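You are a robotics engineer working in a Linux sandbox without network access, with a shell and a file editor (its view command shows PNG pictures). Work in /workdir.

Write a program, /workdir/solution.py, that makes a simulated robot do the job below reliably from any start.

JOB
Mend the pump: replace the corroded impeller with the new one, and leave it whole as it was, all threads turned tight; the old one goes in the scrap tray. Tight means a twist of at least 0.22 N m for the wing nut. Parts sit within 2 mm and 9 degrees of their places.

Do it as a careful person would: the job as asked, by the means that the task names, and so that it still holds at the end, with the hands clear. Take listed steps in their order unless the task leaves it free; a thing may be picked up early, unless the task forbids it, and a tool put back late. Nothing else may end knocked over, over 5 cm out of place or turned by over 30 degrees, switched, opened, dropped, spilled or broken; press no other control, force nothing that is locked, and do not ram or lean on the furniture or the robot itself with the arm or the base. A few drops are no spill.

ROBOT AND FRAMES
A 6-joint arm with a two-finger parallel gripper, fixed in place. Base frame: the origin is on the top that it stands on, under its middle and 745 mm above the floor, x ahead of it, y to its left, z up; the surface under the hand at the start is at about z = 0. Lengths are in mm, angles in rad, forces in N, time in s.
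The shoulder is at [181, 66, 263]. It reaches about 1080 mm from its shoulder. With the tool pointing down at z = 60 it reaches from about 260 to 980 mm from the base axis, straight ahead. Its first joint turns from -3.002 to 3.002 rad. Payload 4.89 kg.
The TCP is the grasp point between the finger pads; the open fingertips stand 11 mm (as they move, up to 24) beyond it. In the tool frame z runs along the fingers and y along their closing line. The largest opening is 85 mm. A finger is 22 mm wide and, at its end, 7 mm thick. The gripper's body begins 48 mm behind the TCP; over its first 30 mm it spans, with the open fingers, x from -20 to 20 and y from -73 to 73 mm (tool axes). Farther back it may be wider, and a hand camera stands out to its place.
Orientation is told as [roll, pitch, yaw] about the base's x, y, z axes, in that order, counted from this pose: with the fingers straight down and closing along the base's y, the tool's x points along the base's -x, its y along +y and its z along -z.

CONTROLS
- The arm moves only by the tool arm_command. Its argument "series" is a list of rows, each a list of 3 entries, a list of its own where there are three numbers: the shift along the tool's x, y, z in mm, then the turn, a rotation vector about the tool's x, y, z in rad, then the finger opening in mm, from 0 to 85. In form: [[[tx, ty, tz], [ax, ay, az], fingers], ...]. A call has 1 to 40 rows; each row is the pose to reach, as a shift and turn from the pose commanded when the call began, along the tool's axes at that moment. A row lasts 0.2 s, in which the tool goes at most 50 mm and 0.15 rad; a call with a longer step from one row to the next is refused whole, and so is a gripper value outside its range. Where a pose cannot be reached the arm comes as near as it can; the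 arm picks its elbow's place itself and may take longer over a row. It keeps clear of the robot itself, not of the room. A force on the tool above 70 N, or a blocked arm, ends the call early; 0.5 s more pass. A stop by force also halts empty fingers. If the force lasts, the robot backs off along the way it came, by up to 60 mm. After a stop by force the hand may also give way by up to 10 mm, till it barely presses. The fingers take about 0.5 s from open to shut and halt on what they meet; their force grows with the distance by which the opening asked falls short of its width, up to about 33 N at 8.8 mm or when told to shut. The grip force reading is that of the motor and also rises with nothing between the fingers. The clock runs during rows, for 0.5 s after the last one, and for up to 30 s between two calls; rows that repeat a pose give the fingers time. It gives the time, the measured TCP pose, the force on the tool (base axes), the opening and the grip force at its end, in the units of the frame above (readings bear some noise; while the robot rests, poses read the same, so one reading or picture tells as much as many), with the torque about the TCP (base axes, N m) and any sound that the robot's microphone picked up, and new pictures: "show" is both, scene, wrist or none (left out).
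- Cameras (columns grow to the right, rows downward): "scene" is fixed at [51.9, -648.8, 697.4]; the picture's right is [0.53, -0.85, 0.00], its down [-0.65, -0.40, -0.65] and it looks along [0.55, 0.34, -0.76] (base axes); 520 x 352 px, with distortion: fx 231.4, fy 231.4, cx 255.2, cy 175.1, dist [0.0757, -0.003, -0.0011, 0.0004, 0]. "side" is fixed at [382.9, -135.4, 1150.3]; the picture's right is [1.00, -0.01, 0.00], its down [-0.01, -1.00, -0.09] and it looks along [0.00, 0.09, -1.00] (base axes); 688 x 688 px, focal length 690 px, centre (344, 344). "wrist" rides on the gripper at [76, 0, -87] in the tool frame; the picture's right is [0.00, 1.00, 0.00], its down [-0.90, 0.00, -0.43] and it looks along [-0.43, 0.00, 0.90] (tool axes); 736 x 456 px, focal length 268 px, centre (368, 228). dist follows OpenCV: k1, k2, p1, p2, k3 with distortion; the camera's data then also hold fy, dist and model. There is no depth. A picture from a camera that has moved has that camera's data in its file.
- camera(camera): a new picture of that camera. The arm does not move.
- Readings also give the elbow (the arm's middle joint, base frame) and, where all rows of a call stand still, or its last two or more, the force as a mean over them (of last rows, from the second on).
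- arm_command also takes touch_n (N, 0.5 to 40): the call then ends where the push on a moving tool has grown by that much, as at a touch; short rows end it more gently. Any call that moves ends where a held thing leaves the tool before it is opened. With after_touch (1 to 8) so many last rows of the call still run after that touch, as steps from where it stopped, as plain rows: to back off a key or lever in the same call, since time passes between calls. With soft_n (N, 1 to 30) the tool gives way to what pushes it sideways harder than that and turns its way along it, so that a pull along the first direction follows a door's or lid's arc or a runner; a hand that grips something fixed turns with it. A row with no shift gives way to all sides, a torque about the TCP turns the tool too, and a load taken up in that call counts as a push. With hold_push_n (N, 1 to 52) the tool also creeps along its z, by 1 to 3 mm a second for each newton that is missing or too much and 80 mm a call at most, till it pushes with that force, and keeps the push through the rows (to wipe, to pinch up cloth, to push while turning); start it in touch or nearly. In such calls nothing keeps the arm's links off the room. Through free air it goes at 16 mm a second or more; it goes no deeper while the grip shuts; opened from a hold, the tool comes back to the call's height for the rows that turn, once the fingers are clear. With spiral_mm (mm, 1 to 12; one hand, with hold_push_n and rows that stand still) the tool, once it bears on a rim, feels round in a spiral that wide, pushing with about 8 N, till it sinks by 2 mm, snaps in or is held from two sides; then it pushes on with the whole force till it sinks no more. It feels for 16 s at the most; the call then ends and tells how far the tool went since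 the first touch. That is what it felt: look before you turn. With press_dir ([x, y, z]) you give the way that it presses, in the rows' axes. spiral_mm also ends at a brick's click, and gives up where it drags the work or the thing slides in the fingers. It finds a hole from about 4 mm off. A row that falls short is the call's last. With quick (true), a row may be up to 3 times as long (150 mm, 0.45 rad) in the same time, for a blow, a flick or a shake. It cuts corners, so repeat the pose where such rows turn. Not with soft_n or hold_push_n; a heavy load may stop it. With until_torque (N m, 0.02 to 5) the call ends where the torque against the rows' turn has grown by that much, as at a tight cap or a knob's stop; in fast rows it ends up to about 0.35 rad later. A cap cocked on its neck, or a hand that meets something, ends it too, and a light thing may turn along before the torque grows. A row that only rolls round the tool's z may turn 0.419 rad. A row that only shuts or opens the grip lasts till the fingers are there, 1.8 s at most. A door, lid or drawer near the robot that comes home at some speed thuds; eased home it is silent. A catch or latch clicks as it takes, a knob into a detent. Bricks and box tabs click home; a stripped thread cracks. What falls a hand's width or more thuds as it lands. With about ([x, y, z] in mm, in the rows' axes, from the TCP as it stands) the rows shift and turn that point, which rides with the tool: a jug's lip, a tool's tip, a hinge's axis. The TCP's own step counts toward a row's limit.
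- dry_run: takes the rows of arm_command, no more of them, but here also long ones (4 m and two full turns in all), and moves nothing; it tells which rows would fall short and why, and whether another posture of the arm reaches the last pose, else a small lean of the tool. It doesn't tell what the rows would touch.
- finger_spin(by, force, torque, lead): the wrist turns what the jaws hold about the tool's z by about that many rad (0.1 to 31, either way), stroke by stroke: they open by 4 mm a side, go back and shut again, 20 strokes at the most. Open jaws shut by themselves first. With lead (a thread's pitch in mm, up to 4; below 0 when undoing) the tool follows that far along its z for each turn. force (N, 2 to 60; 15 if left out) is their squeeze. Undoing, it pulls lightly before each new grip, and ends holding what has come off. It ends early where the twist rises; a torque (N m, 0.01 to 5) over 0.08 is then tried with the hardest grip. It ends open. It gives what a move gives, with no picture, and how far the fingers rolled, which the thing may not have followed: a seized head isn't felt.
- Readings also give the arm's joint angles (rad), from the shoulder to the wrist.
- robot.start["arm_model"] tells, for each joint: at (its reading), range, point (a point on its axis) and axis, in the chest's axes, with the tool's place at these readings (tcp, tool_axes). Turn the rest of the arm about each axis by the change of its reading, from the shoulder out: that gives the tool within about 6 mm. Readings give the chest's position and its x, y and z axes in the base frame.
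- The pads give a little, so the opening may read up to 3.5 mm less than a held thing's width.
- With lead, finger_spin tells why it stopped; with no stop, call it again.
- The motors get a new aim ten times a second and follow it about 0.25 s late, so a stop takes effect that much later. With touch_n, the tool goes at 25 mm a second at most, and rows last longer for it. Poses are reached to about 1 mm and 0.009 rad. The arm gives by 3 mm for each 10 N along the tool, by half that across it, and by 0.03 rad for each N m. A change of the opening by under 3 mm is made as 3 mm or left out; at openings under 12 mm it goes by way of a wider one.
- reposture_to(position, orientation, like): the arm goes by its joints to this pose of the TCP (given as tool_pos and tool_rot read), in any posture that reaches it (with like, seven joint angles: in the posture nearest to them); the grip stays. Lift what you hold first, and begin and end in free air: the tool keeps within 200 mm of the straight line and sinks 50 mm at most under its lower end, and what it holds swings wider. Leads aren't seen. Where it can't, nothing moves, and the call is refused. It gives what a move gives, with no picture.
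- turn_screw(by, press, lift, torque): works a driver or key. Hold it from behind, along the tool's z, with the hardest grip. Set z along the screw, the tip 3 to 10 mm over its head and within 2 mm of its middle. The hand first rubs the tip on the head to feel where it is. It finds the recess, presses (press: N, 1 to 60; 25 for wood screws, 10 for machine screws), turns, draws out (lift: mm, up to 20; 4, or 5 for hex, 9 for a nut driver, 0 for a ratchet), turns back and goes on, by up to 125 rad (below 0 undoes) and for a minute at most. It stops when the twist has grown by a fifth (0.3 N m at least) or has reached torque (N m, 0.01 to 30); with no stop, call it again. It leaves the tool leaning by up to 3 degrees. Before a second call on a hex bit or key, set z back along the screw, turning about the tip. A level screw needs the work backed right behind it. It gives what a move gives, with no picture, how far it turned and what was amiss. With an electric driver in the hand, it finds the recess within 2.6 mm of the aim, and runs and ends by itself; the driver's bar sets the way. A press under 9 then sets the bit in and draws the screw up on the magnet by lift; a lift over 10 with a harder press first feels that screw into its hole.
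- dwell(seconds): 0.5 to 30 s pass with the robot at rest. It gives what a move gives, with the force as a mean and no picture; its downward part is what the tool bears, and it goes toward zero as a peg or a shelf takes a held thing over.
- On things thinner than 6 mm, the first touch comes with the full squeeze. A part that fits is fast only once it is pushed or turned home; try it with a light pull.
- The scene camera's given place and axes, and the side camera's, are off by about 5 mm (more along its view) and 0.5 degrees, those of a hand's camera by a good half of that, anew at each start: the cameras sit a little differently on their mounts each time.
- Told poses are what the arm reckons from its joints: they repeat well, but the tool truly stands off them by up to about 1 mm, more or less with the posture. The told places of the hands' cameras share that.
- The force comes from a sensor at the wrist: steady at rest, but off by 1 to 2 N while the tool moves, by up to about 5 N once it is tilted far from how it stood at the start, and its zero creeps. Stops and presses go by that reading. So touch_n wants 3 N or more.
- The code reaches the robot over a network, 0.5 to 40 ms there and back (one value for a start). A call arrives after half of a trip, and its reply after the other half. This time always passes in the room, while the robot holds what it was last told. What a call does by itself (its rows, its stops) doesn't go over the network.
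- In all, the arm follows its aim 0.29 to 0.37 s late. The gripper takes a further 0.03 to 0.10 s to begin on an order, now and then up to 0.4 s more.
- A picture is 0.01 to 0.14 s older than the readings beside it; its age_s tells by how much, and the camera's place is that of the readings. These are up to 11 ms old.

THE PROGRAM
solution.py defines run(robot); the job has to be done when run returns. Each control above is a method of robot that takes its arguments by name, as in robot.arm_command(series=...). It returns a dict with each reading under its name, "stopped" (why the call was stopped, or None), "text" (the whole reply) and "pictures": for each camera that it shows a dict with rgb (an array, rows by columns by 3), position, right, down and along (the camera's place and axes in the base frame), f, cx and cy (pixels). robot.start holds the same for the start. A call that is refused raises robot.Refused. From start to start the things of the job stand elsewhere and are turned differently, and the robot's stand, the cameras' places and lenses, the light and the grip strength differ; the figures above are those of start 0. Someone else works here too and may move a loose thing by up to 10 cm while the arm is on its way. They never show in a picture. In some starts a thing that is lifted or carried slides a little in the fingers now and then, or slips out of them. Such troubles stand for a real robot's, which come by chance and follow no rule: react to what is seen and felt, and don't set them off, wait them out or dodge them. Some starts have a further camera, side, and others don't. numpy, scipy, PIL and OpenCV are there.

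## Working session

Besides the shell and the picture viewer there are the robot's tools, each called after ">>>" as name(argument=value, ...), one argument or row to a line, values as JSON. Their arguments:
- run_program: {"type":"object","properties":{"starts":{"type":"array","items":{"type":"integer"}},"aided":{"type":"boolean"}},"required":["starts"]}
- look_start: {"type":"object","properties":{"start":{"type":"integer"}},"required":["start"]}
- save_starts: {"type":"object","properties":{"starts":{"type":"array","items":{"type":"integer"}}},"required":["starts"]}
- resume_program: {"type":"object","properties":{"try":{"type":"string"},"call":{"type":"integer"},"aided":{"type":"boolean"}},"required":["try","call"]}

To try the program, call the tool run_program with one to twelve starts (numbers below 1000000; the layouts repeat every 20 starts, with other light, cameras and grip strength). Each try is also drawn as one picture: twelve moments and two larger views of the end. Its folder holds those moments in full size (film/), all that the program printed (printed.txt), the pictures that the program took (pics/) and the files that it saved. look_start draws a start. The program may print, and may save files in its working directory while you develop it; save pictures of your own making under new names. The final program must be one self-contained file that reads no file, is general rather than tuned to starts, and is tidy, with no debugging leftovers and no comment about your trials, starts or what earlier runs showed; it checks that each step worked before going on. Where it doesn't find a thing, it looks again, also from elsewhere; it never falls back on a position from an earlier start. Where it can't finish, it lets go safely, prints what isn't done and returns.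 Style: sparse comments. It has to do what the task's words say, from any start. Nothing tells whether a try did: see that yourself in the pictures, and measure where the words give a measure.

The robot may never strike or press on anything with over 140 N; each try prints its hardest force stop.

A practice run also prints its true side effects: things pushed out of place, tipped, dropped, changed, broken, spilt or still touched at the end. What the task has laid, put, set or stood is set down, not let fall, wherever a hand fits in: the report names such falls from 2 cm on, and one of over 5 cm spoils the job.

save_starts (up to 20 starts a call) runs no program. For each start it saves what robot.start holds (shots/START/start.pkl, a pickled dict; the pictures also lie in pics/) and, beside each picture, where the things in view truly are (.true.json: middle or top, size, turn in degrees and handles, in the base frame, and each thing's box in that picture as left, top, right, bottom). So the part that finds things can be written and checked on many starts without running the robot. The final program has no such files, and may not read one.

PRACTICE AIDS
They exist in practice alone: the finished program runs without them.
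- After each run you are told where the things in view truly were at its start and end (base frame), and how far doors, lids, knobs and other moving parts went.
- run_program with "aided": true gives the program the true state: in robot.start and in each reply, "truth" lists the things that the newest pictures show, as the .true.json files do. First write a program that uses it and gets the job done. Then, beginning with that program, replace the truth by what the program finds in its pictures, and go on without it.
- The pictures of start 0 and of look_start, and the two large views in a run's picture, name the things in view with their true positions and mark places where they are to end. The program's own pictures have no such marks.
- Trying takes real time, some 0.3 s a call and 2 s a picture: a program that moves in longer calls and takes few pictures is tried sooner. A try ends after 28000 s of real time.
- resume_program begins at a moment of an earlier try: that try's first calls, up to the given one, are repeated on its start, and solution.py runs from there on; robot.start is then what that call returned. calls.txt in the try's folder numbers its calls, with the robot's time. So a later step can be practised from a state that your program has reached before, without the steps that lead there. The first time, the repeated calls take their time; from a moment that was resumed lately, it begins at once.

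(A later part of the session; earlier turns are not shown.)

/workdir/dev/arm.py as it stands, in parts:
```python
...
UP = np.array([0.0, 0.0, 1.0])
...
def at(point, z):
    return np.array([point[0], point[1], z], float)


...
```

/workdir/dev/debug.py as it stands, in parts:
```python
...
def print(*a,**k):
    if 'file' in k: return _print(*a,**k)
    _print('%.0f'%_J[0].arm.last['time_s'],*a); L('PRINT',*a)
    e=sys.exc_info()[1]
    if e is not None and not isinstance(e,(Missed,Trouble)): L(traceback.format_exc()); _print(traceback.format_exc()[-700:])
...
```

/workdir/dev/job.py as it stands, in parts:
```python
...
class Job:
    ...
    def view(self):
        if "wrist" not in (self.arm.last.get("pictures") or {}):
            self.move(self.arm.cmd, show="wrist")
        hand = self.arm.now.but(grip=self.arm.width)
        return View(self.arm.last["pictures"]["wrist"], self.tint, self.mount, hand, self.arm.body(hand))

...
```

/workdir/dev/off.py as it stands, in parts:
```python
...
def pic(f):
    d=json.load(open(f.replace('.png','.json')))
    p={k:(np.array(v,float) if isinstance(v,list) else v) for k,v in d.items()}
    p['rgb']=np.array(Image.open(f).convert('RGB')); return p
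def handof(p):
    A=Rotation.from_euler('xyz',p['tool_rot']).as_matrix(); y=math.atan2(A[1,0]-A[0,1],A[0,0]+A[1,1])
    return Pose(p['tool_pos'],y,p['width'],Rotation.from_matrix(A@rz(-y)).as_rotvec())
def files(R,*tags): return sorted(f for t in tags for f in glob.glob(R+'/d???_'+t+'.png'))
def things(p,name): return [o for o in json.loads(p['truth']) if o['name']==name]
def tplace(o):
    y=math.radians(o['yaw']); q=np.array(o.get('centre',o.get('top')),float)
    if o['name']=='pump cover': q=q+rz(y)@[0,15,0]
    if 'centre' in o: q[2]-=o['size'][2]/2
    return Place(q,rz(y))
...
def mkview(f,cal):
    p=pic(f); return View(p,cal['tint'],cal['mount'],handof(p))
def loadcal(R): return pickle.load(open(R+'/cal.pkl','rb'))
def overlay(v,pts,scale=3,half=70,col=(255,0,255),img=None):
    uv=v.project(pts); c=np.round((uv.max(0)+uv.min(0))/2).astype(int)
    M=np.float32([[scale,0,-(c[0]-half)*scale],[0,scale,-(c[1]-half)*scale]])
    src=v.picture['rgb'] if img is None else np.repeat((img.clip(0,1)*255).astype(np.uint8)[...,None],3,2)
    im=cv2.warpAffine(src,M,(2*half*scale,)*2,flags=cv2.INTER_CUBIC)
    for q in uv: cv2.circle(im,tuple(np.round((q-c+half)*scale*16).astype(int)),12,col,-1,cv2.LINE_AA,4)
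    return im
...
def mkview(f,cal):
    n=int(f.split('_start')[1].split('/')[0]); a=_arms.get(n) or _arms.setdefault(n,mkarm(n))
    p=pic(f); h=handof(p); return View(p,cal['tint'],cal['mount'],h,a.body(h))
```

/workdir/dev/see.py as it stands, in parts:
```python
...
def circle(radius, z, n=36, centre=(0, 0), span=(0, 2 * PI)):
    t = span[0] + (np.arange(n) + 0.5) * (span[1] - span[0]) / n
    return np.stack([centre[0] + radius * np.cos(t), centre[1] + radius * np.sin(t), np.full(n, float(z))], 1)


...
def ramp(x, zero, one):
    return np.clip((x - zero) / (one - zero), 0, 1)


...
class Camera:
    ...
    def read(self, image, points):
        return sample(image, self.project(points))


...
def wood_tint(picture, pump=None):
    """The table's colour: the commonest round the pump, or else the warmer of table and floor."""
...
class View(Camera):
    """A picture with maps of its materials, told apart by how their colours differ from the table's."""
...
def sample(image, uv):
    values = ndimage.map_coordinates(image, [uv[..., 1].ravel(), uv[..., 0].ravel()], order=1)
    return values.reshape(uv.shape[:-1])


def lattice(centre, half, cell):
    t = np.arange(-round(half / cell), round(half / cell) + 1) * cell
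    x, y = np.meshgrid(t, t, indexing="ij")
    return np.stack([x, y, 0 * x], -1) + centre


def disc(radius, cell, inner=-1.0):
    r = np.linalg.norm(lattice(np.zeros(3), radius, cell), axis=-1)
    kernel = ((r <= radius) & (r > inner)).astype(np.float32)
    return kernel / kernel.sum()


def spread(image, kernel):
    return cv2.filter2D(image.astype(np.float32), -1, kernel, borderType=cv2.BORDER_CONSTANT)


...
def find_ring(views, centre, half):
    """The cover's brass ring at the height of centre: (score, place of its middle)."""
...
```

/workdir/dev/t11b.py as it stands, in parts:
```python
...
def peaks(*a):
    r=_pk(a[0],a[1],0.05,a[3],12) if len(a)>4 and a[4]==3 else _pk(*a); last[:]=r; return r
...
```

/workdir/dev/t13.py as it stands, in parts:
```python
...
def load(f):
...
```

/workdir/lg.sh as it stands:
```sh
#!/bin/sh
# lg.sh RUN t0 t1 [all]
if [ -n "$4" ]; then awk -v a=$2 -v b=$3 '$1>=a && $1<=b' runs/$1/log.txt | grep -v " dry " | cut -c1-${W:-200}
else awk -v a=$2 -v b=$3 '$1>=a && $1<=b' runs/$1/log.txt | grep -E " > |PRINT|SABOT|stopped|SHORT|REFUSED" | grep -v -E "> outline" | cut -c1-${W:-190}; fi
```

>>> run_program(
  starts=[72,73,74,75,76,77,78,79,80,81,82,83],
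  aided=true,
)

```text
start 72: the program ran to its end; ended at 693 s after 279 calls; force stops 0; side effects: none; picture: runs/041_start72/film.png
truly, at the start (base frame, mm): new impeller middle [450.0, -135.0, 13.0], turned -66.0 degrees; pump cover middle [281.0, -144.0, 176.0], turned -45.0 degrees; wing nut middle [243.0, -85.0, 171.0], turned -45.0 degrees; wing nut middle [339.0, -181.0, 171.0], turned -45.0 degrees; corroded impeller middle [291.0, -133.0, 165.0], turned -45.0 degrees; scrap tray inside top [542.0, -285.0, 4.0], turned 168.0 degrees
truly, at the end (base frame, mm): new impeller middle [291.0, -133.0, 165.0], turned -46.0 degrees; pump cover middle [281.0, -144.0, 176.0], turned -44.0 degrees; wing nut middle [243.0, -85.0, 171.0], turned 14.0 degrees; wing nut middle [339.0, -181.0, 171.0], turned 22.0 degrees; corroded impeller middle [544.0, -285.0, 17.0], turned -45.0 degrees; scrap tray inside top [542.0, -285.0, 4.0], turned 168.0 degrees; scrap tray middle [542.0, -285.0, 14.0], turned 168.0 degrees
685 The pump is mended.

start 73: the program ran to its end; ended at 675 s after 216 calls; force stops 0; side effects: none; picture: runs/041_start73/film.png
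truly, at the start (base frame, mm): new impeller middle [190.0, -701.0, 13.0], turned -157.0 degrees; pump cover middle [197.0, -500.0, 176.0], turned -90.0 degrees; wing nut middle [212.0, -432.0, 171.0], turned -90.0 degrees; wing nut middle [212.0, -568.0, 171.0], turned -90.0 degrees; corroded impeller middle [212.0, -500.0, 165.0], turned -90.0 degrees; scrap tray inside top [351.0, -610.0, 4.0], turned -95.0 degrees; pump leaflet middle [519.0, -119.0, 133.0], turned -96.0 degrees
truly, at the end (base frame, mm): new impeller middle [212.0, -500.0, 165.0], turned -179.0 degrees; pump cover middle [198.0, -500.0, 176.0], turned -90.0 degrees; wing nut middle [212.0, -432.0, 171.0], turned -59.0 degrees; wing nut middle [212.0, -568.0, 171.0], turned -6.0 degrees; corroded impeller middle [352.0, -611.0, 17.0], turned -76.0 degrees; scrap tray inside top [351.0, -610.0, 4.0], turned -95.0 degrees; scrap tray middle [351.0, -610.0, 14.0], turned -95.0 degrees
666 The pump is mended.

start 74: the program ran to its end; ended at 685 s after 217 calls; force stops 0; side effects: none; picture: runs/041_start74/film.png
truly, at the start (base frame, mm): new impeller middle [447.0, -341.0, 13.0], turned -70.0 degrees; pump cover middle [316.0, -179.0, 176.0], turned -45.0 degrees; wing nut middle [279.0, -120.0, 171.0], turned -45.0 degrees; wing nut middle [375.0, -216.0, 171.0], turned -45.0 degrees; corroded impeller middle [327.0, -168.0, 165.0], turned -45.0 degrees; scrap tray inside top [629.0, -325.0, 4.0], turned -45.0 degrees; scrap tray middle [629.0, -325.0, 14.0], turned -45.0 degrees
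truly, at the end (base frame, mm): new impeller middle [326.0, -168.0, 165.0], turned -136.0 degrees; pump cover middle [316.0, -179.0, 176.0], turned -45.0 degrees; wing nut middle [279.0, -120.0, 171.0], turned -29.0 degrees; wing nut middle [375.0, -216.0, 171.0], turned 24.0 degrees; corroded impeller middle [629.0, -325.0, 17.0], turned -42.0 degrees; scrap tray inside top [629.0, -325.0, 4.0], turned -45.0 degrees; scrap tray middle [629.0, -325.0, 14.0], turned -45.0 degrees
677 The pump is mended.

start 75: the program ran to its end; ended at 688 s after 220 calls; force stops 0; side effects: none; picture: runs/041_start75/film.png
truly, at the start (base frame, mm): new impeller middle [126.0, -619.0, 13.0], turned -114.0 degrees; pump cover middle [197.0, -500.0, 176.0], turned -90.0 degrees; wing nut middle [212.0, -432.0, 171.0], turned -90.0 degrees; wing nut middle [212.0, -568.0, 171.0], turned -90.0 degrees; corroded impeller middle [212.0, -500.0, 165.0], turned -90.0 degrees; scrap tray inside top [274.0, -667.0, 4.0], turned 7.0 degrees; scrap tray middle [274.0, -667.0, 14.0], turned 7.0 degrees
truly, at the end (base frame, mm): new impeller middle [212.0, -500.0, 165.0], turned 90.0 degrees; pump cover middle [197.0, -500.0, 176.0], turned -90.0 degrees; wing nut middle [212.0, -432.0, 171.0], turned -59.0 degrees; wing nut middle [212.0, -568.0, 171.0], turned -9.0 degrees; corroded impeller middle [273.0, -667.0, 17.0], turned -106.0 degrees; scrap tray inside top [274.0, -667.0, 4.0], turned 7.0 degrees; scrap tray middle [274.0, -667.0, 14.0], turned 7.0 degrees
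680 The pump is mended.

start 76: the program ran to its end; ended at 703 s after 223 calls; force stops 0; side effects: none; picture: runs/041_start76/film.png
truly, at the start (base frame, mm): new impeller middle [166.0, -649.0, 13.0], turned -151.0 degrees; pump cover middle [147.0, -450.0, 176.0], turned -90.0 degrees; wing nut middle [162.0, -382.0, 171.0], turned -90.0 degrees; wing nut middle [162.0, -518.0, 171.0], turned -90.0 degrees; corroded impeller middle [162.0, -450.0, 165.0], turned -90.0 degrees; scrap tray inside top [265.0, -775.0, 4.0], turned -90.0 degrees; pump leaflet middle [449.0, -106.0, 133.0], turned -105.0 degrees
truly, at the end (base frame, mm): new impeller middle [162.0, -450.0, 165.0], turned -89.0 degrees; pump cover middle [147.0, -451.0, 176.0], turned -90.0 degrees; wing nut middle [162.0, -382.0, 171.0], turned -66.0 degrees; wing nut middle [162.0, -518.0, 171.0], turned -20.0 degrees; corroded impeller middle [267.0, -775.0, 17.0], turned -84.0 degrees; scrap tray inside top [265.0, -775.0, 4.0], turned -90.0 degrees; scrap tray middle [265.0, -775.0, 14.0], turned -90.0 degrees
695 The pump is mended.

start 77: the program ran to its end; ended at 739 s after 238 calls; force stops 0; side effects: none; picture: runs/041_start77/film.png
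truly, at the start (base frame, mm): new impeller middle [553.0, -243.0, 13.0], turned 91.0 degrees; pump cover middle [281.0, -285.0, 176.0], turned -45.0 degrees; wing nut middle [243.0, -226.0, 171.0], turned -45.0 degrees; wing nut middle [339.0, -322.0, 171.0], turned -45.0 degrees; corroded impeller middle [291.0, -274.0, 165.0], turned -45.0 degrees; scrap tray inside top [594.0, -431.0, 4.0], turned -45.0 degrees
truly, at the end (base frame, mm): new impeller middle [291.0, -274.0, 165.0], turned 131.0 degrees; pump cover middle [281.0, -285.0, 176.0], turned -44.0 degrees; wing nut middle [243.0, -226.0, 171.0], turned -46.0 degrees; wing nut middle [339.0, -322.0, 171.0], turned 1.0 degrees; corroded impeller middle [596.0, -431.0, 17.0], turned -51.0 degrees; scrap tray inside top [594.0, -431.0, 4.0], turned -45.0 degrees; scrap tray middle [594.0, -431.0, 14.0], turned -45.0 degrees
402 Trying again: the cover slipped out
731 The pump is mended.

start 78: the program ran to its end; ended at 723 s after 233 calls; force stops 0; side effects: none; picture: runs/041_start78/film.png
truly, at the start (base frame, mm): new impeller middle [495.0, -326.0, 13.0], turned -173.0 degrees; pump cover middle [351.0, -214.0, 176.0], turned -45.0 degrees; wing nut middle [314.0, -156.0, 171.0], turned -45.0 degrees; wing nut middle [410.0, -252.0, 171.0], turned -45.0 degrees; corroded impeller middle [362.0, -204.0, 165.0], turned -45.0 degrees; scrap tray inside top [665.0, -361.0, 4.0], turned -45.0 degrees
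truly, at the end (base frame, mm): new impeller middle [362.0, -204.0, 165.0], turned 136.0 degrees; pump cover middle [352.0, -214.0, 176.0], turned -45.0 degrees; wing nut middle [314.0, -156.0, 171.0], turned -24.0 degrees; wing nut middle [410.0, -252.0, 171.0], turned 14.0 degrees; corroded impeller middle [665.0, -360.0, 17.0], turned -41.0 degrees; scrap tray inside top [665.0, -361.0, 4.0], turned -45.0 degrees; scrap tray middle [665.0, -361.0, 14.0], turned -45.0 degrees
356 Trying again: the new impeller wasn't where it had been seen
714 The pump is mended.

start 79: the program ran to its end; ended at 45 s after 21 calls; force stops 0; side effects: none; picture: runs/041_start79/film.png
truly, at the start (base frame, mm): new impeller middle [476.0, -365.0, 13.0], turned 24.0 degrees; pump cover middle [351.0, -214.0, 176.0], turned -45.0 degrees; wing nut middle [314.0, -156.0, 171.0], turned -45.0 degrees; wing nut middle [410.0, -252.0, 171.0], turned -45.0 degrees; corroded impeller middle [362.0, -204.0, 165.0], turned -45.0 degrees; scrap tray inside top [665.0, -361.0, 4.0], turned -45.0 degrees
truly, at the end (base frame, mm): new impeller middle [476.0, -365.0, 13.0], turned 24.0 degrees; pump cover middle [351.0, -214.0, 176.0], turned -45.0 degrees; wing nut middle [314.0, -156.0, 171.0], turned -45.0 degrees; wing nut middle [410.0, -252.0, 171.0], turned -45.0 degrees; corroded impeller middle [362.0, -204.0, 165.0], turned -45.0 degrees; scrap tray inside top [665.0, -361.0, 4.0], turned -45.0 degrees; scrap tray middle [665.0, -361.0, 14.0], turned -45.0 degrees
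36 Stopped: the pump wasn't found. Not done: finding the pump, taking off the first wing nut, taking off the second wing nut, taking off the cover, scrapping the corroded impeller, fitting the new impeller, fitting the cover, screwing on the second wing nut, screwing on the first wing nut.

start 80: the program ran to its end; ended at 881 s after 285 calls; force stops 0; side effects: none; picture: runs/041_start80/film.png
truly, at the start (base frame, mm): new impeller middle [560.0, -93.0, 13.0], turned 31.0 degrees; pump cover middle [387.0, -179.0, 176.0], turned -45.0 degrees; wing nut middle [349.0, -120.0, 171.0], turned -45.0 degrees; wing nut middle [445.0, -216.0, 171.0], turned -45.0 degrees; corroded impeller middle [397.0, -168.0, 165.0], turned -45.0 degrees; scrap tray inside top [643.0, -202.0, 4.0], turned 142.0 degrees; pump leaflet middle [408.0, 284.0, 133.0], turned -52.0 degrees
truly, at the end (base frame, mm): new impeller middle [397.0, -169.0, 165.0], turned 47.0 degrees; pump cover middle [387.0, -179.0, 176.0], turned -44.0 degrees; wing nut middle [349.0, -120.0, 171.0], turned -17.0 degrees; wing nut middle [445.0, -216.0, 171.0], turned 29.0 degrees; corroded impeller middle [643.0, -202.0, 17.0], turned 12.0 degrees; scrap tray inside top [643.0, -202.0, 4.0], turned 142.0 degrees; scrap tray middle [643.0, -202.0, 14.0], turned 142.0 degrees
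282 Trying again: the second wing nut slipped out
286 Trying again: the way was blocked
403 Trying again: the corroded impeller slipped out
694 Trying again: the first wing nut slipped out
873 The pump is mended.

start 81: the program ran to its end; ended at 869 s after 284 calls; force stops 0; side effects: none; picture: runs/041_start81/film.png
truly, at the start (base frame, mm): new impeller middle [460.0, -323.0, 13.0], turned 34.0 degrees; pump cover middle [316.0, -179.0, 176.0], turned -45.0 degrees; wing nut middle [279.0, -120.0, 171.0], turned -45.0 degrees; wing nut middle [375.0, -216.0, 171.0], turned -45.0 degrees; corroded impeller middle [327.0, -168.0, 165.0], turned -45.0 degrees; scrap tray inside top [629.0, -325.0, 4.0], turned -45.0 degrees
truly, at the end (base frame, mm): new impeller middle [327.0, -168.0, 165.0], turned 135.0 degrees; pump cover middle [316.0, -179.0, 176.0], turned -45.0 degrees; wing nut middle [279.0, -120.0, 171.0], turned -32.0 degrees; wing nut middle [375.0, -216.0, 171.0], turned 17.0 degrees; corroded impeller middle [629.0, -325.0, 17.0], turned -42.0 degrees; scrap tray inside top [629.0, -325.0, 4.0], turned -45.0 degrees; scrap tray middle [629.0, -325.0, 14.0], turned -45.0 degrees
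404 Trying again: the cover slipped out
611 Trying again: the first wing nut wasn't where it had been seen
860 The pump is mended.

start 82: the program ran to its end; ended at 720 s after 239 calls; force stops 0; side effects: none; picture: runs/041_start82/film.png
truly, at the start (base frame, mm): new impeller middle [618.0, -286.0, 13.0], turned 178.0 degrees; pump cover middle [351.0, -356.0, 176.0], turned -45.0 degrees; wing nut middle [314.0, -297.0, 171.0], turned -45.0 degrees; wing nut middle [410.0, -393.0, 171.0], turned -45.0 degrees; corroded impeller middle [362.0, -345.0, 165.0], turned -45.0 degrees; scrap tray inside top [665.0, -502.0, 4.0], turned -45.0 degrees; scrap tray middle [665.0, -502.0, 14.0], turned -45.0 degrees
truly, at the end (base frame, mm): new impeller middle [362.0, -345.0, 165.0], turned 135.0 degrees; pump cover middle [352.0, -355.0, 176.0], turned -45.0 degrees; wing nut middle [314.0, -297.0, 171.0], turned -41.0 degrees; wing nut middle [410.0, -393.0, 171.0], turned 13.0 degrees; corroded impeller middle [664.0, -501.0, 17.0], turned -49.0 degrees; scrap tray inside top [665.0, -502.0, 4.0], turned -45.0 degrees; scrap tray middle [665.0, -502.0, 14.0], turned -45.0 degrees
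385 Trying again: the cover wasn't where it had been seen
712 The pump is mended.

start 83: the program ran to its end; ended at 685 s after 224 calls; force stops 0; side effects: none; picture: runs/041_start83/film.png
truly, at the start (base frame, mm): new impeller middle [410.0, -390.0, 13.0], turned -150.0 degrees; pump cover middle [245.0, -320.0, 176.0], turned -45.0 degrees; wing nut middle [208.0, -262.0, 171.0], turned -45.0 degrees; wing nut middle [304.0, -358.0, 171.0], turned -45.0 degrees; corroded impeller middle [256.0, -310.0, 165.0], turned -45.0 degrees; scrap tray inside top [559.0, -467.0, 4.0], turned -45.0 degrees
truly, at the end (base frame, mm): new impeller middle [256.0, -310.0, 165.0], turned -135.0 degrees; pump cover middle [245.0, -321.0, 176.0], turned -45.0 degrees; wing nut middle [208.0, -262.0, 171.0], turned -58.0 degrees; wing nut middle [304.0, -358.0, 171.0], turned 0.0 degrees; corroded impeller middle [557.0, -466.0, 17.0], turned -54.0 degrees; scrap tray inside top [559.0, -467.0, 4.0], turned -45.0 degrees; scrap tray middle [559.0, -467.0, 14.0], turned -45.0 degrees
677 The pump is mended.
```

```bash
cd /workdir && ls runs/041_start79 runs/041_start79/pics; W=220 ./lg.sh 041_start79 0 60 all; echo; W=230 ./lg.sh 041_start80 270 300 all
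```

```text
runs/041_start79:
calls.txt
d000_survey.json
d000_survey.png
d001_survey.json
d001_survey.png
d002_survey.json
d002_survey.png
d003_pump_guesses.json
d003_pump_guesses.png
d004_pump_guesses.json
d004_pump_guesses.png
d005_survey.json
d005_survey.png
d006_pump_guesses.json
d006_pump_guesses.png
d007_survey.json
d007_survey.png
film
film.png
log.txt
pics
printed.txt
solution.py

runs/041_start79/pics:
000_scene.json
000_scene.png
000_side.json
000_side.png
000_wrist.json
000_wrist.png
002_wrist.json
002_wrist.png
004_wrist.json
004_wrist.png
007_wrist.json
007_wrist.png
011_wrist.json
011_wrist.png
013_wrist.json
013_wrist.png
016_wrist.json
016_wrist.png
018_wrist.json
018_wrist.png
021_wrist.json
021_wrist.png
   0.0 #2 _survey/survey 19  [392.2, -242.5, 400.0] [0.0, 0.0, -0.96] w 85.2 F [0.3, -0.02, -0.36] Tz -0.01    d000_survey
   4.8 #4 _survey/survey 19  [508.3, 9.0, 399.6] [-0.0, 0.0, -0.28] w 85.2 F [0.17, -0.02, -0.02] Tz -0.01    d001_survey
   9.4 #6 _survey/survey 15  [449.7, 173.7, 399.7] [-0.0, -0.0, 0.1] w 85.2 F [0.32, 0.23, -0.09] Tz -0.01    d002_survey
  13.2 #8 survey/pump_guesses 40  [157.5, -450.9, 450.6] [0.0, 0.0, -1.65] w 85.2 F [0.24, 0.02, -0.67] Tz -0.02    
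  22.0 #9 survey/pump_guesses 1  [157.6, -450.8, 450.6] [0.0, 0.0, -1.65] w 85.2 F [0.28, 0.28, -0.62] Tz -0.01    d003_pump_guesses
  22.9 #11 survey/pump_guesses 17  [353.2, -319.5, 449.8] [0.0, 0.0, -1.15] w 85.2 F [0.1, 0.4, -0.8] Tz -0.03    d004_pump_guesses
  27.0 #13 _survey/survey 8  [391.8, -263.3, 399.1] [-0.0, -0.0, -0.99] w 85.2 F [0.4, 0.5, -0.4] Tz 0.0    d005_survey
  29.4 #15 survey/pump_guesses 14  [464.2, -109.1, 449.6] [-0.0, 0.0, -0.59] w 85.2 F [0.28, 0.71, -0.45] Tz -0.01    d006_pump_guesses
  33.0 #17 _survey/survey 10  [403.1, -252.2, 399.9] [0.0, -0.0, -0.96] w 85.2 F [0.5, -0.6, -0.4] Tz 0.0    d007_survey
  35.8 #17 PRINT Stopped: the pump wasn't found. Not done: finding the pump, taking off the first wing nut, taking off the second wing nut, taking off the cover, scrapping the corroded impeller, fitting the new impeller,
  35.8 #18 run/withdraw 3  [403.1, -252.2, 400.0] [0.0, -0.0, -0.96] w 85.2 F [0.36, -0.36, -0.4] Tz 0.0    
  37.2 #19 run/withdraw 6 {'touch_n': 10} [402.8, -252.2, 429.4] [0.0, -0.0, -0.96] w 85.2 F [0.7, 0.7, -0.3] Tz -0.03    
  39.0 #21 run/withdraw 8 {'touch_n': 15} [402.9, -252.6, 329.8] [0.0, -0.0, -0.96] w 85.2 F [-0.2, 0.4, -0.7] Tz 0.0    

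 271.6 #64 unscrew/caught 3  [349.9, -120.8, 206.9] [-0.0, 0.0, 0.73] w 4.0 F [-0.14, 0.18, -0.63] Tz 0.01    
 272.9 #64   > hold second wing nut in hand [-0.  0. 36.] 0.0s
 272.9 #65 take_off/lift 6  [349.7, -120.5, 231.4] [-0.0, 0.0, 0.73] w 4.0 F [0.2, 0.0, -0.5] Tz 0.0    
 274.8 #65   > spots second wing nut [[570.0, -493.0, 0.0], [666.0, -393.0, 0.0], [758.0, -333.0, 0.0]] 0.1s
 274.8 #67 park/set_down 30  [570.9, -493.0, 55.4] [0.0, 0.0, -0.96] w 0.0 F [0.0, -0.1, 0.5] Tz 0.02    
 281.9 #68 park/set_down 0 {'seconds': 2} [570.8, -493.1, 55.4] [0.0, 0.0, -0.96] w 0.0 F [0.06, 0.01, 0.33] Tz 0.01    
 281.9 #68 PRINT Trying again: the second wing nut slipped out
 281.9 #70 sweeps/look_round 20  [570.8, -493.1, 55.4] [0.0, 0.0, -0.96] w 0.0 F [0.3, -0.1, 0.5] Tz 0.01 stopped in row 1: the held thing left the tool; the commanded pose is    d011_look_round
 284.8 #71 sweeps/look_round 1  [570.8, -493.4, 85.6] [0.0, -0.0, -0.96] w 85.2 F [-0.1, 0.0, -0.6] Tz 0.0    
 286.4 #71 PRINT Trying again: the way was blocked
 286.4 #73 sweeps/look_round 19  [533.0, -504.3, 329.9] [0.0, 0.0, -2.85] w 85.2 F [0.15, 0.35, -0.1] Tz 0.01    d012_look_round
 290.9 #75 sweeps/look_round 20  [593.5, -526.0, 330.2] [0.0, -0.0, -0.96] w 85.2 F [-0.34, 0.2, -0.28] Tz 0.0    d013_look_round
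 295.8 #77 sweeps/look_round 20  [594.6, -460.3, 330.3] [0.0, 0.0, 0.94] w 85.2 F [-0.08, -0.2, -0.3] Tz 0.01    d014_look_round
```

View /workdir/runs/041_start79/film.png

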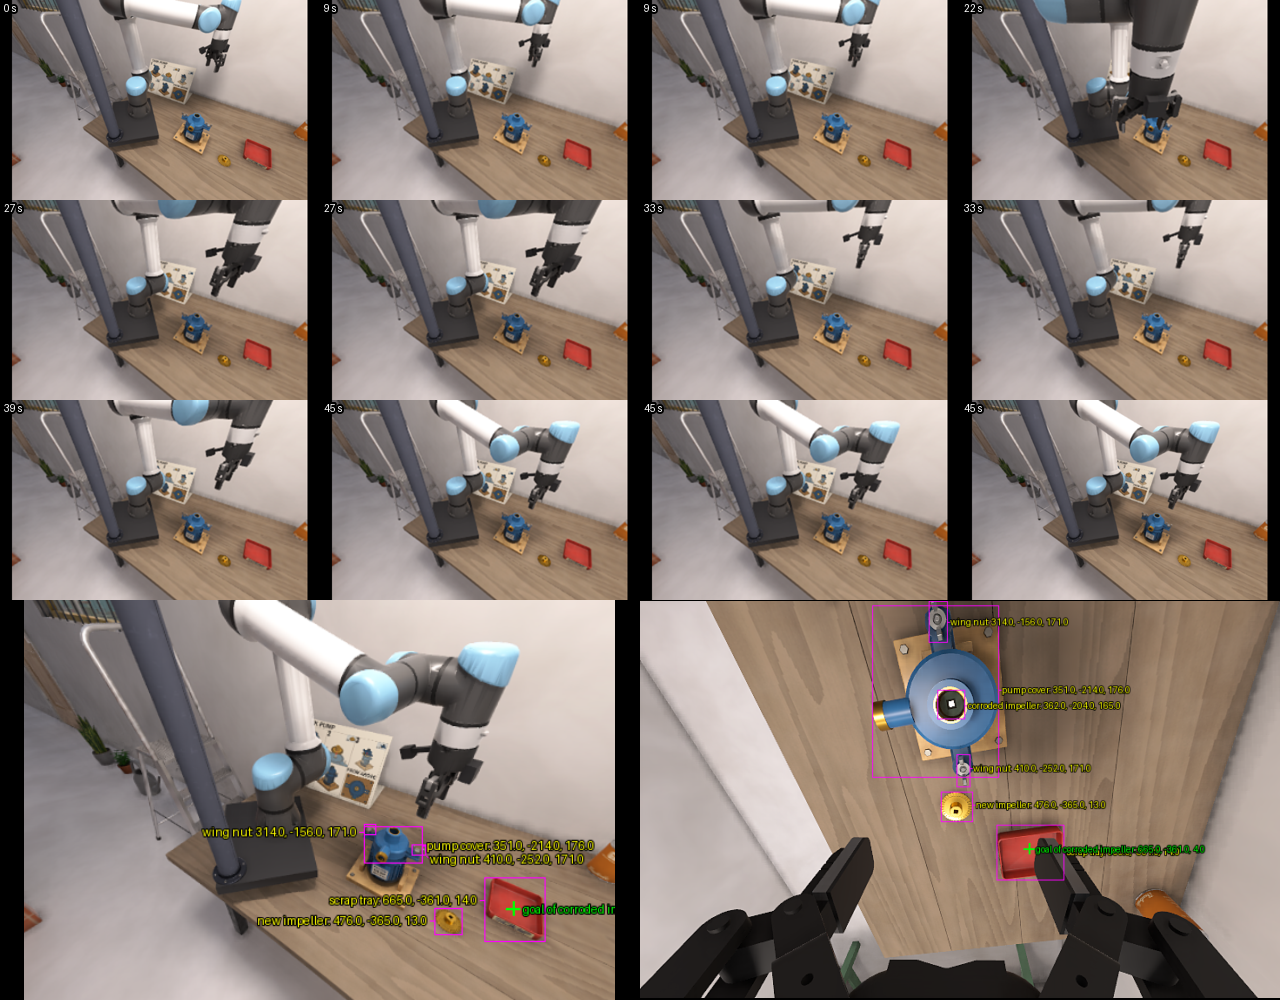

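```bash
cd /workdir && cat dev/off.py; cat > /tmp/r1.py <<'E'
import sys, json, numpy as np, cv2
sys.path.insert(0,'/workdir/dev')
from PIL import Image
ims=[]
for t in ('d000_survey','d005_survey','d007_survey'):
    im=np.array(Image.open(f'/workdir/runs/041_start79/{t}.png'))
    ims.append(cv2.resize(im[40:200,280:440],None,fx=3,fy=3,interpolation=cv2.INTER_NEAREST))
Image.fromarray(np.hstack(ims)).save('/workdir/v/a.png')
E
python3 /tmp/r1.py
```

```text
import sys,json,glob,time,os,pickle
sys.path.insert(0,'/workdir')
from PIL import Image
from mont import mont
for part in ('arm','see','parts','plan'):
    if os.path.exists('/workdir/dev/%s.py'%part): exec(open('/workdir/dev/%s.py'%part).read())
np.set_printoptions(precision=2,suppress=True,linewidth=200)
def pic(f):
    d=json.load(open(f.replace('.png','.json')))
    p={k:(np.array(v,float) if isinstance(v,list) else v) for k,v in d.items()}
    p['rgb']=np.array(Image.open(f).convert('RGB')); return p
def handof(p):
    A=Rotation.from_euler('xyz',p['tool_rot']).as_matrix(); y=math.atan2(A[1,0]-A[0,1],A[0,0]+A[1,1])
    return Pose(p['tool_pos'],y,p['width'],Rotation.from_matrix(A@rz(-y)).as_rotvec())
def files(R,*tags): return sorted(f for t in tags for f in glob.glob(R+'/d???_'+t+'.png'))
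def things(p,name): return [o for o in json.loads(p['truth']) if o['name']==name]
def tplace(o):
    y=math.radians(o['yaw']); q=np.array(o.get('centre',o.get('top')),float)
    if o['name']=='pump cover': q=q+rz(y)@[0,15,0]
    if 'centre' in o: q[2]-=o['size'][2]/2
    return Place(q,rz(y))
RUNS=sorted(glob.glob('/workdir/runs/01[567]_*'))
def mkview(f,cal):
    p=pic(f); return View(p,cal['tint'],cal['mount'],handof(p))
def loadcal(R): return pickle.load(open(R+'/cal.pkl','rb'))
def overlay(v,pts,scale=3,half=70,col=(255,0,255),img=None):
    uv=v.project(pts); c=np.round((uv.max(0)+uv.min(0))/2).astype(int)
    M=np.float32([[scale,0,-(c[0]-half)*scale],[0,scale,-(c[1]-half)*scale]])
    src=v.picture['rgb'] if img is None else np.repeat((img.clip(0,1)*255).astype(np.uint8)[...,None],3,2)
    im=cv2.warpAffine(src,M,(2*half*scale,)*2,flags=cv2.INTER_CUBIC)
    for q in uv: cv2.circle(im,tuple(np.round((q-c+half)*scale*16).astype(int)),12,col,-1,cv2.LINE_AA,4)
    return im
class _R: pass
def mkarm(n):
    r=_R(); r.start=pickle.load(open('/workdir/shots/%d/start.pkl'%(n%40),'rb')); return Arm(r)
_arms={}
def mkview(f,cal):
    n=int(f.split('_start')[1].split('/')[0]); a=_arms.get(n) or _arms.setdefault(n,mkarm(n))
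    p=pic(f); h=handof(p); return View(p,cal['tint'],cal['mount'],h,a.body(h))
```

View /workdir/v/a.png

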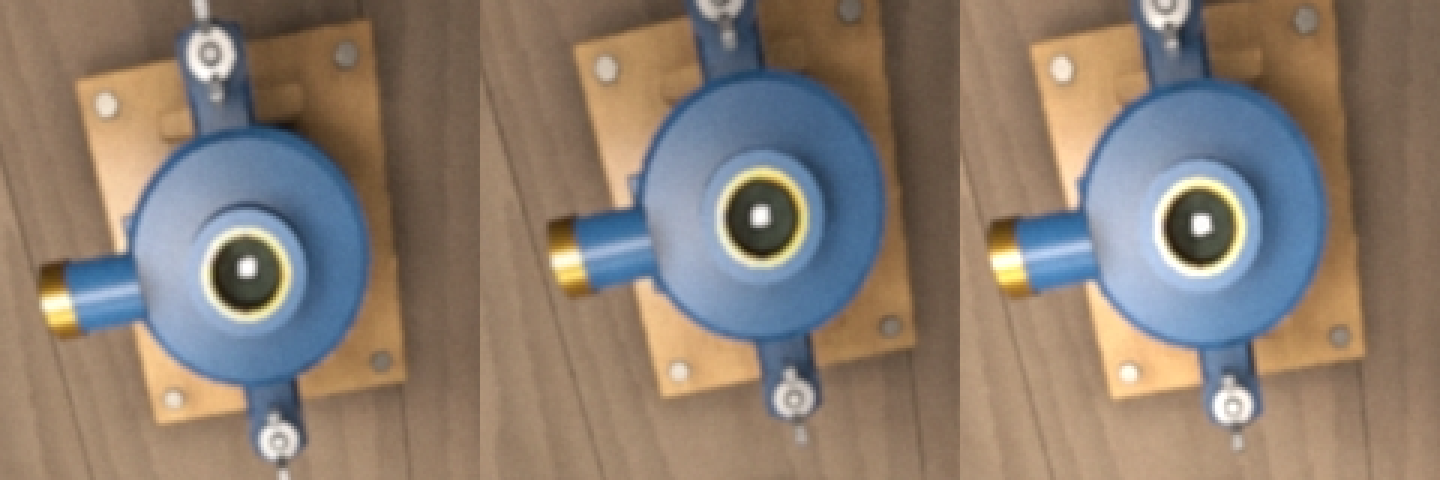

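```bash
cd /workdir && ls runs | sed 's/_start.*//' | uniq -c | tr '\n' ' '; ls shots | wc -l; cat > dev/t18.py <<'E'
exec(open('/workdir/dev/off.py').read())
seen={}
for R in sorted(glob.glob('/workdir/runs/0[234]*')):
    n=int(R.split('_start')[1]); fs=files(R,'survey')
    if fs: seen[n]=(R,fs[0])
out=[]
for n,(R,f) in sorted(seen.items()):
    p=pic(f); T=things(p,'pump cover')
    if not T: print(n,'no truth'); continue
    c=tplace(T[0]).pos
    tint=wood_tint(p,c); v=View(p,tint,np.zeros(6),handof(p))
    s,top=find_ring([v],at(c,202),90)
    print(n,'%.2f'%s,(top-c)[:2].round(0),np.round(tint,2),end=' | ')
E
python3 dev/t18.py
```

```text
      1 002       1 003       1 004       1 005       1 006       1 007       1 008       1 009       1 010       2 011       2 012       1 013       1 014       1 015       6 016      12 017       2 018       4 019       2 021       9 022       1 023       9 024      12 025       1 026       1 027      12 028      12 029      12 030       2 031      12 032       3 033       2 034      12 035      10 036      12 037      12 038      12 039      12 040      12 041       1 x015 40
0 0.42 [1. 3.] [ 0.14 -0.12] | 1 0.54 [-3.  2.] [ 0.13 -0.15] | 2 0.29 [-2. -3.] [ 0.11 -0.15] | 3 0.35 [ 0. -2.] [ 0.13 -0.14] | 4 0.26 [3. 1.] [ 0.09 -0.1 ] | 5 0.40 [ 3. -3.] [ 0.12 -0.17] | 6 0.47 [ 2. -2.] [ 0.13 -0.14] | 7 0.39 [ 4. -1.] [ 0.15 -0.15] | 8 0.31 [0. 0.] [ 0.12 -0.12] | 9 0.59 [ 0. -1.] [ 0.16 -0.18] | 10 0.46 [0. 1.] [ 0.14 -0.14] | 11 0.50 [ 0. -5.] [ 0.15 -0.15] | 12 0.51 [4. 0.] [ 0.06 -0.07] | 13 0.56 [ 0. -1.] [ 0.15 -0.12] | 14 0.33 [-4. -1.] [ 0.15 -0.21] | 15 0.44 [-2.  2.] [ 0.2  -0.19] | 16 0.45 [-1.  3.] [ 0.13 -0.15] | 17 0.45 [1. 3.] [ 0.15 -0.16] | 18 0.45 [3. 2.] [ 0.18 -0.2 ] | 19 0.32 [-1. -2.] [ 0.11 -0.13] | 40 0.56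 [-3.  0.] [ 0.12 -0.15] | 41 0.66 [-1.  2.] [ 0.15 -0.14] | 42 0.33 [-2. -1.] [ 0.2  -0.18] | 43 0.50 [4. 0.] [ 0.11 -0.17] | 44 0.38 [-1.  0.] [ 0.13 -0.15] | 45 0.52 [-2. -1.] [ 0.09 -0.13] | 46 0.35 [0. 0.] [ 0.12 -0.12] | 47 0.60 [1. 0.] [ 0.1 -0.1] | 48 0.36 [2. 0.] [ 0.11 -0.15] | 49 0.20 [5. 2.] [ 0.16 -0.17] | 50 0.31 [ 1. -2.] [ 0.12 -0.14] | 51 0.55 [ 2. -2.] [ 0.12 -0.16] | 52 0.50 [-6.  3.] [ 0.12 -0.14] | 53 0.52 [ 1. -1.] [ 0.12 -0.16] | 54 0.39 [ 5. -6.] [ 0.11 -0.12] | 55 0.47 [-1.  3.] [ 0.09 -0.09] | 56 0.47 [ 1. -2.] [ 0.13 -0.15] | 57 0.37 [-2.  1.] [ 0.12 -0.15] | 58 0.53 [ 1. -1.] [ 0.12 -0.15] | 59 0.36 [-2.  4.] [ 0.14 -0.19] | 60 0.25 [-4. -1.] [ 0.09 -0.14] | 61 0.34 [-3.  0.] [ 0.1  -0.12] | 62 0.37 [0. 2.] [ 0.08 -0.08] | 63 0.45 [-1. -1.] [ 0.1  -0.13] | 64 0.34 [0. 2.] [ 0.13 -0.11] | 65 0.59 [3. 1.] [ 0.07 -0.08] | 66 0.44 [2. 0.] [ 0.11 -0.14] | 67 0.20 [1. 2.] [ 0.12 -0.19] | 68 0.35 [-2.  3.] [ 0.14 -0.14] | 69 0.20 [-3. -5.] [ 0.15 -0.15] | 70 0.54 [1. 3.] [ 0.09 -0.1 ] | 71 0.39 [-1.  2.] [ 0.15 -0.21] | 72 0.32 [ 1. -1.] [ 0.08 -0.1 ] | 73 0.63 [1. 3.] [ 0.08 -0.1 ] | 74 0.35 [1. 0.] [ 0.16 -0.18] | 75 0.48 [0. 1.] [ 0.07 -0.14] | 76 0.39 [3. 2.] [ 0.12 -0.17] | 77 0.47 [-2. -3.] [ 0.15 -0.12] | 78 0.41 [2. 1.] [ 0.18 -0.18] | 79 0.14 [ 2. 36.] [ 0.18 -0.19] | 80 0.42 [ 3. -2.] [ 0.1  -0.13] | 81 0.32 [-4.  2.] [ 0.13 -0.21] | 82 0.34 [1. 2.] [ 0.18 -0.17] | 83 0.36 [0. 1.] [ 0.15 -0.15] | 
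```

```bash
cd /workdir && cat > dev/t19.py <<'E'
exec(open('/workdir/dev/off.py').read())
seen={}
for R in sorted(glob.glob('/workdir/runs/0[234]*')):
    n=int(R.split('_start')[1]); fs=files(R,'survey')
    if fs: seen[n]=(R,fs[0])
ims=[]
for n in (79,49,67,69,60,4,2,50,41,9):
    R,f=seen[n]; p=pic(f); c=tplace(things(p,'pump cover')[0]).pos
    tint=wood_tint(p,c); v=View(p,tint,np.zeros(6),handof(p))
    notblue=1-v.blue; pts=lattice(at(c,202),30,1.0)
    b=v.read(v.blue,pts); s=spread(1-b,disc(15,1,12))*spread(b,disc(20,1,17))
    top=peaks(s,pts,0,50,1)[0][1]
    print(n,'%.2f'%s.max(),[np.round([v.read(p['rgb'][...,k].astype(float),top+circle(r,0,36)).mean() for k in range(3)]).astype(int).tolist() for r in (8,13.6,18)])
    ims.append(overlay(v,top+circle(40,0,4),4,32))
Image.fromarray(np.vstack([np.hstack(ims[:5]),np.hstack(ims[5:])])).save('/workdir/v/a.png')
E
python3 dev/t19.py
```

```text
79 0.84 [[65, 66, 53], [233, 229, 195], [144, 168, 200]]
49 0.79 [[50, 50, 42], [251, 251, 215], [136, 160, 191]]
67 0.91 [[56, 63, 51], [230, 228, 179], [121, 156, 190]]
69 0.90 [[49, 51, 42], [234, 233, 186], [117, 146, 183]]
60 0.92 [[43, 51, 44], [208, 208, 164], [104, 141, 179]]
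4 0.81 [[47, 55, 51], [241, 236, 182], [111, 142, 184]]
2 0.91 [[49, 56, 49], [247, 241, 175], [119, 157, 198]]
50 0.93 [[40, 45, 39], [226, 218, 162], [103, 135, 172]]
41 0.99 [[32, 36, 30], [216, 185, 114], [81, 114, 154]]
9 1.00 [[25, 29, 23], [188, 155, 98], [75, 103, 135]]
```

View /workdir/v/a.png

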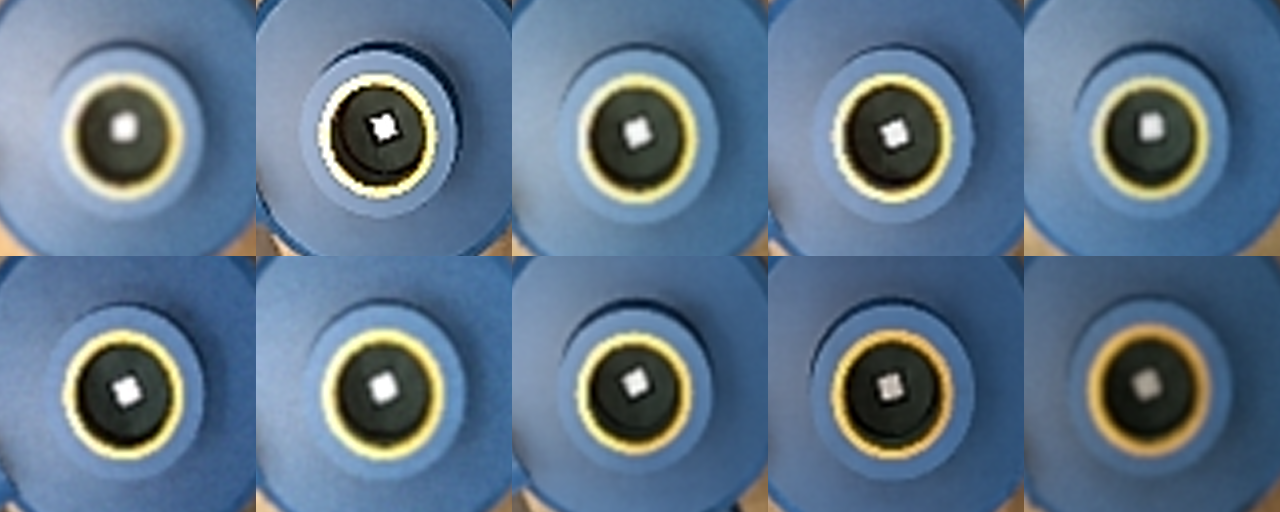

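```bash
cd /workdir && nproc && cat > dev/t20.py <<'E'
exec(open('/workdir/dev/off.py').read())
import random, multiprocessing as mp
def maps(view, centre, half):
    points = lattice(centre, half, 1.0)
    warm = view.read(np.maximum(view.warmth, 0) / (view.light + 20), points).clip(0, 0.4) / 0.4
    red = view.read(view.picture['rgb'][...,0].astype(np.float32), points)
    blue=view.read(view.blue, points)
    gleam = ramp(red / (ndimage.grey_opening(red, 7) + 5), 1.15, 1.6) * (1-blue)
    rim = spread(blue, disc(20, 1, 17))
    core = spread(view.read(view.brass + view.tan, points), disc(9, 1))
    return points,[spread(w, disc(15, 1, 12)) * rim * (1 - core) for w in (warm,gleam,np.maximum(warm,gleam))]
def one(R):
    out=[]
    if not os.path.exists(R+'/cal.pkl'): return out
    cal=loadcal(R); fs=sorted(glob.glob(R+'/d???_*.png')); random.seed(1)
    for f in random.sample(fs,min(len(fs),40)):
        p=pic(f); T=things(p,'pump cover')
        if not T: continue
        o=T[0]; v=mkview(f,cal)
        if o['tilt']<3:
            top=tplace(o)([0,0,52]); d=np.linalg.norm(top-v.origin)
            if v.read(v.clear,top+circle(20,0,12)).min()<0.9 or d>420 or (v.origin-top)[2]<0.6*d: continue
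            pts,ms=maps(v,top,60); near=np.linalg.norm(pts-top,axis=-1)
            out.append(('up',f,[m[near<6].max() for m in ms],[m[near>14].max() for m in ms],top[2]))
        elif o['tilt']>80:
            c=np.array(o['centre'],float); best=np.zeros(3)
            if np.linalg.norm(c-v.origin)>420: continue
            for dz in range(-30,61,15):
                pts,ms=maps(v,c+dz*UP,70); best=np.maximum(best,[m.max() for m in ms])
            out.append(('down',f,None,best,0))
    return out
Rs=sorted(glob.glob('/workdir/runs/03[5679]_*')+glob.glob('/workdir/runs/04*'))
with mp.Pool(4) as pool: res=sum(pool.map(one,Rs),[])
pickle.dump(res,open('/tmp/ring.pkl','wb'))
up=[r for r in res if r[0]=='up']; dn=[r for r in res if r[0]=='down']
print(len(up),len(dn))
print('true',np.percentile([r[2] for r in up],[0,1,5,25,50],axis=0).T)
print('false near',np.percentile([r[3] for r in up],[50,95,99,100],axis=0).T)
print('margin',np.percentile([np.array(r[2])-r[3] for r in up],[0,1,5,25,50],axis=0).T)
print('false down',np.percentile([r[3] for r in dn],[50,95,99,100],axis=0).T)
E
time python3 dev/t20.py
```

```text
2
1055 95
true [[0.   0.17 0.31 0.46 0.57]
 [0.   0.37 0.6  0.81 0.87]
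 [0.   0.39 0.65 0.88 0.93]]
false near [[0.13 0.16 0.22 0.32]
 [0.12 0.18 0.21 0.22]
 [0.15 0.21 0.24 0.32]]
margin [[-0.13  0.05  0.18  0.33  0.45]
 [-0.06  0.21  0.47  0.67  0.74]
 [-0.13  0.22  0.5   0.7   0.77]]
false down [[0.18 0.32 0.4  0.47]
 [0.13 0.27 0.41 0.57]
 [0.2  0.38 0.55 0.73]]
real	1m41.860s
user	3m12.655s
sys	0m5.201s
```

```bash
cd /workdir && cat > dev/t21.py <<'E'
exec(open('/workdir/dev/off.py').read())
res=pickle.load(open('/tmp/ring.pkl','rb'))
up=sorted([r for r in res if r[0]=='up'],key=lambda r:r[2][1])[:15]; dn=sorted([r for r in res if r[0]=='down'],key=lambda r:-r[3][1])[:5]
ims=[]
for r in up+dn:
    f=r[1]; R=os.path.dirname(f); v=mkview(f,loadcal(R)); o=things(pic(f),'pump cover')[0]
    top=tplace(o)([0,0,52]) if r[0]=='up' else np.array(o['centre'],float)
    print(f[14:],r[2] and np.round(r[2],2),np.round(r[3],2),r[4])
    ims.append(overlay(v,top+circle(15,0,8),2,64))
Image.fromarray(np.vstack([np.hstack(ims[i:i+5]) for i in range(0,20,5)])).save('/workdir/v/a.png')
E
python3 dev/t21.py
```

```text
035_start13/d083_look_round.png [0. 0. 0.] [0.13 0.04 0.13] 202.0
035_start17/d040_look_round.png [0. 0. 0.] [0.1  0.06 0.11] 202.0
039_start56/d057_look_round.png [0.09 0.11 0.12] [0.17 0.15 0.18] 202.0
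039_start52/d057_look_round.png [0.06 0.12 0.13] [0.16 0.17 0.19] 202.0
039_start56/d056_look_round.png [0.15 0.21 0.22] [0.16 0.15 0.18] 202.0
040_start61/d028_fit.png [0.25 0.31 0.32] [0.13 0.11 0.15] 202.0
036_start48/d034_take.png [0.2  0.31 0.4 ] [0.12 0.11 0.18] 52.0
040_start69/d089_look_round.png [0.22 0.33 0.35] [0.18 0.17 0.2 ] 202.0
041_start78/d036_fit.png [0.32 0.34 0.38] [0.15 0.12 0.17] 202.0
039_start50/d060_look_round.png [0.23 0.36 0.37] [0.18 0.17 0.2 ] 202.0
040_start71/d039_fit.png [0.3  0.36 0.39] [0.14 0.14 0.16] 202.0
035_start18/d113_look_closely.png [0.16 0.37 0.38] [0.11 0.11 0.16] 51.99999999999999
040_start69/d093_take.png [0.24 0.38 0.46] [0.14 0.2  0.23] 202.0
041_start75/d028_fit.png [0.32 0.38 0.4 ] [0.18 0.1  0.24] 202.0
039_start50/d093_look_round.png [0.24 0.38 0.39] [0.17 0.17 0.19] 202.0
039_start51/d029_take.png None [0.47 0.57 0.73] 0
039_start51/d031_take.png None [0.31 0.4  0.54] 0
037_start19/d053_look_round.png None [0.27 0.37 0.38] 0
037_start19/d062_look_round.png None [0.26 0.33 0.36] 0
037_start12/d032_take.png None [0.31 0.28 0.32] 0
```

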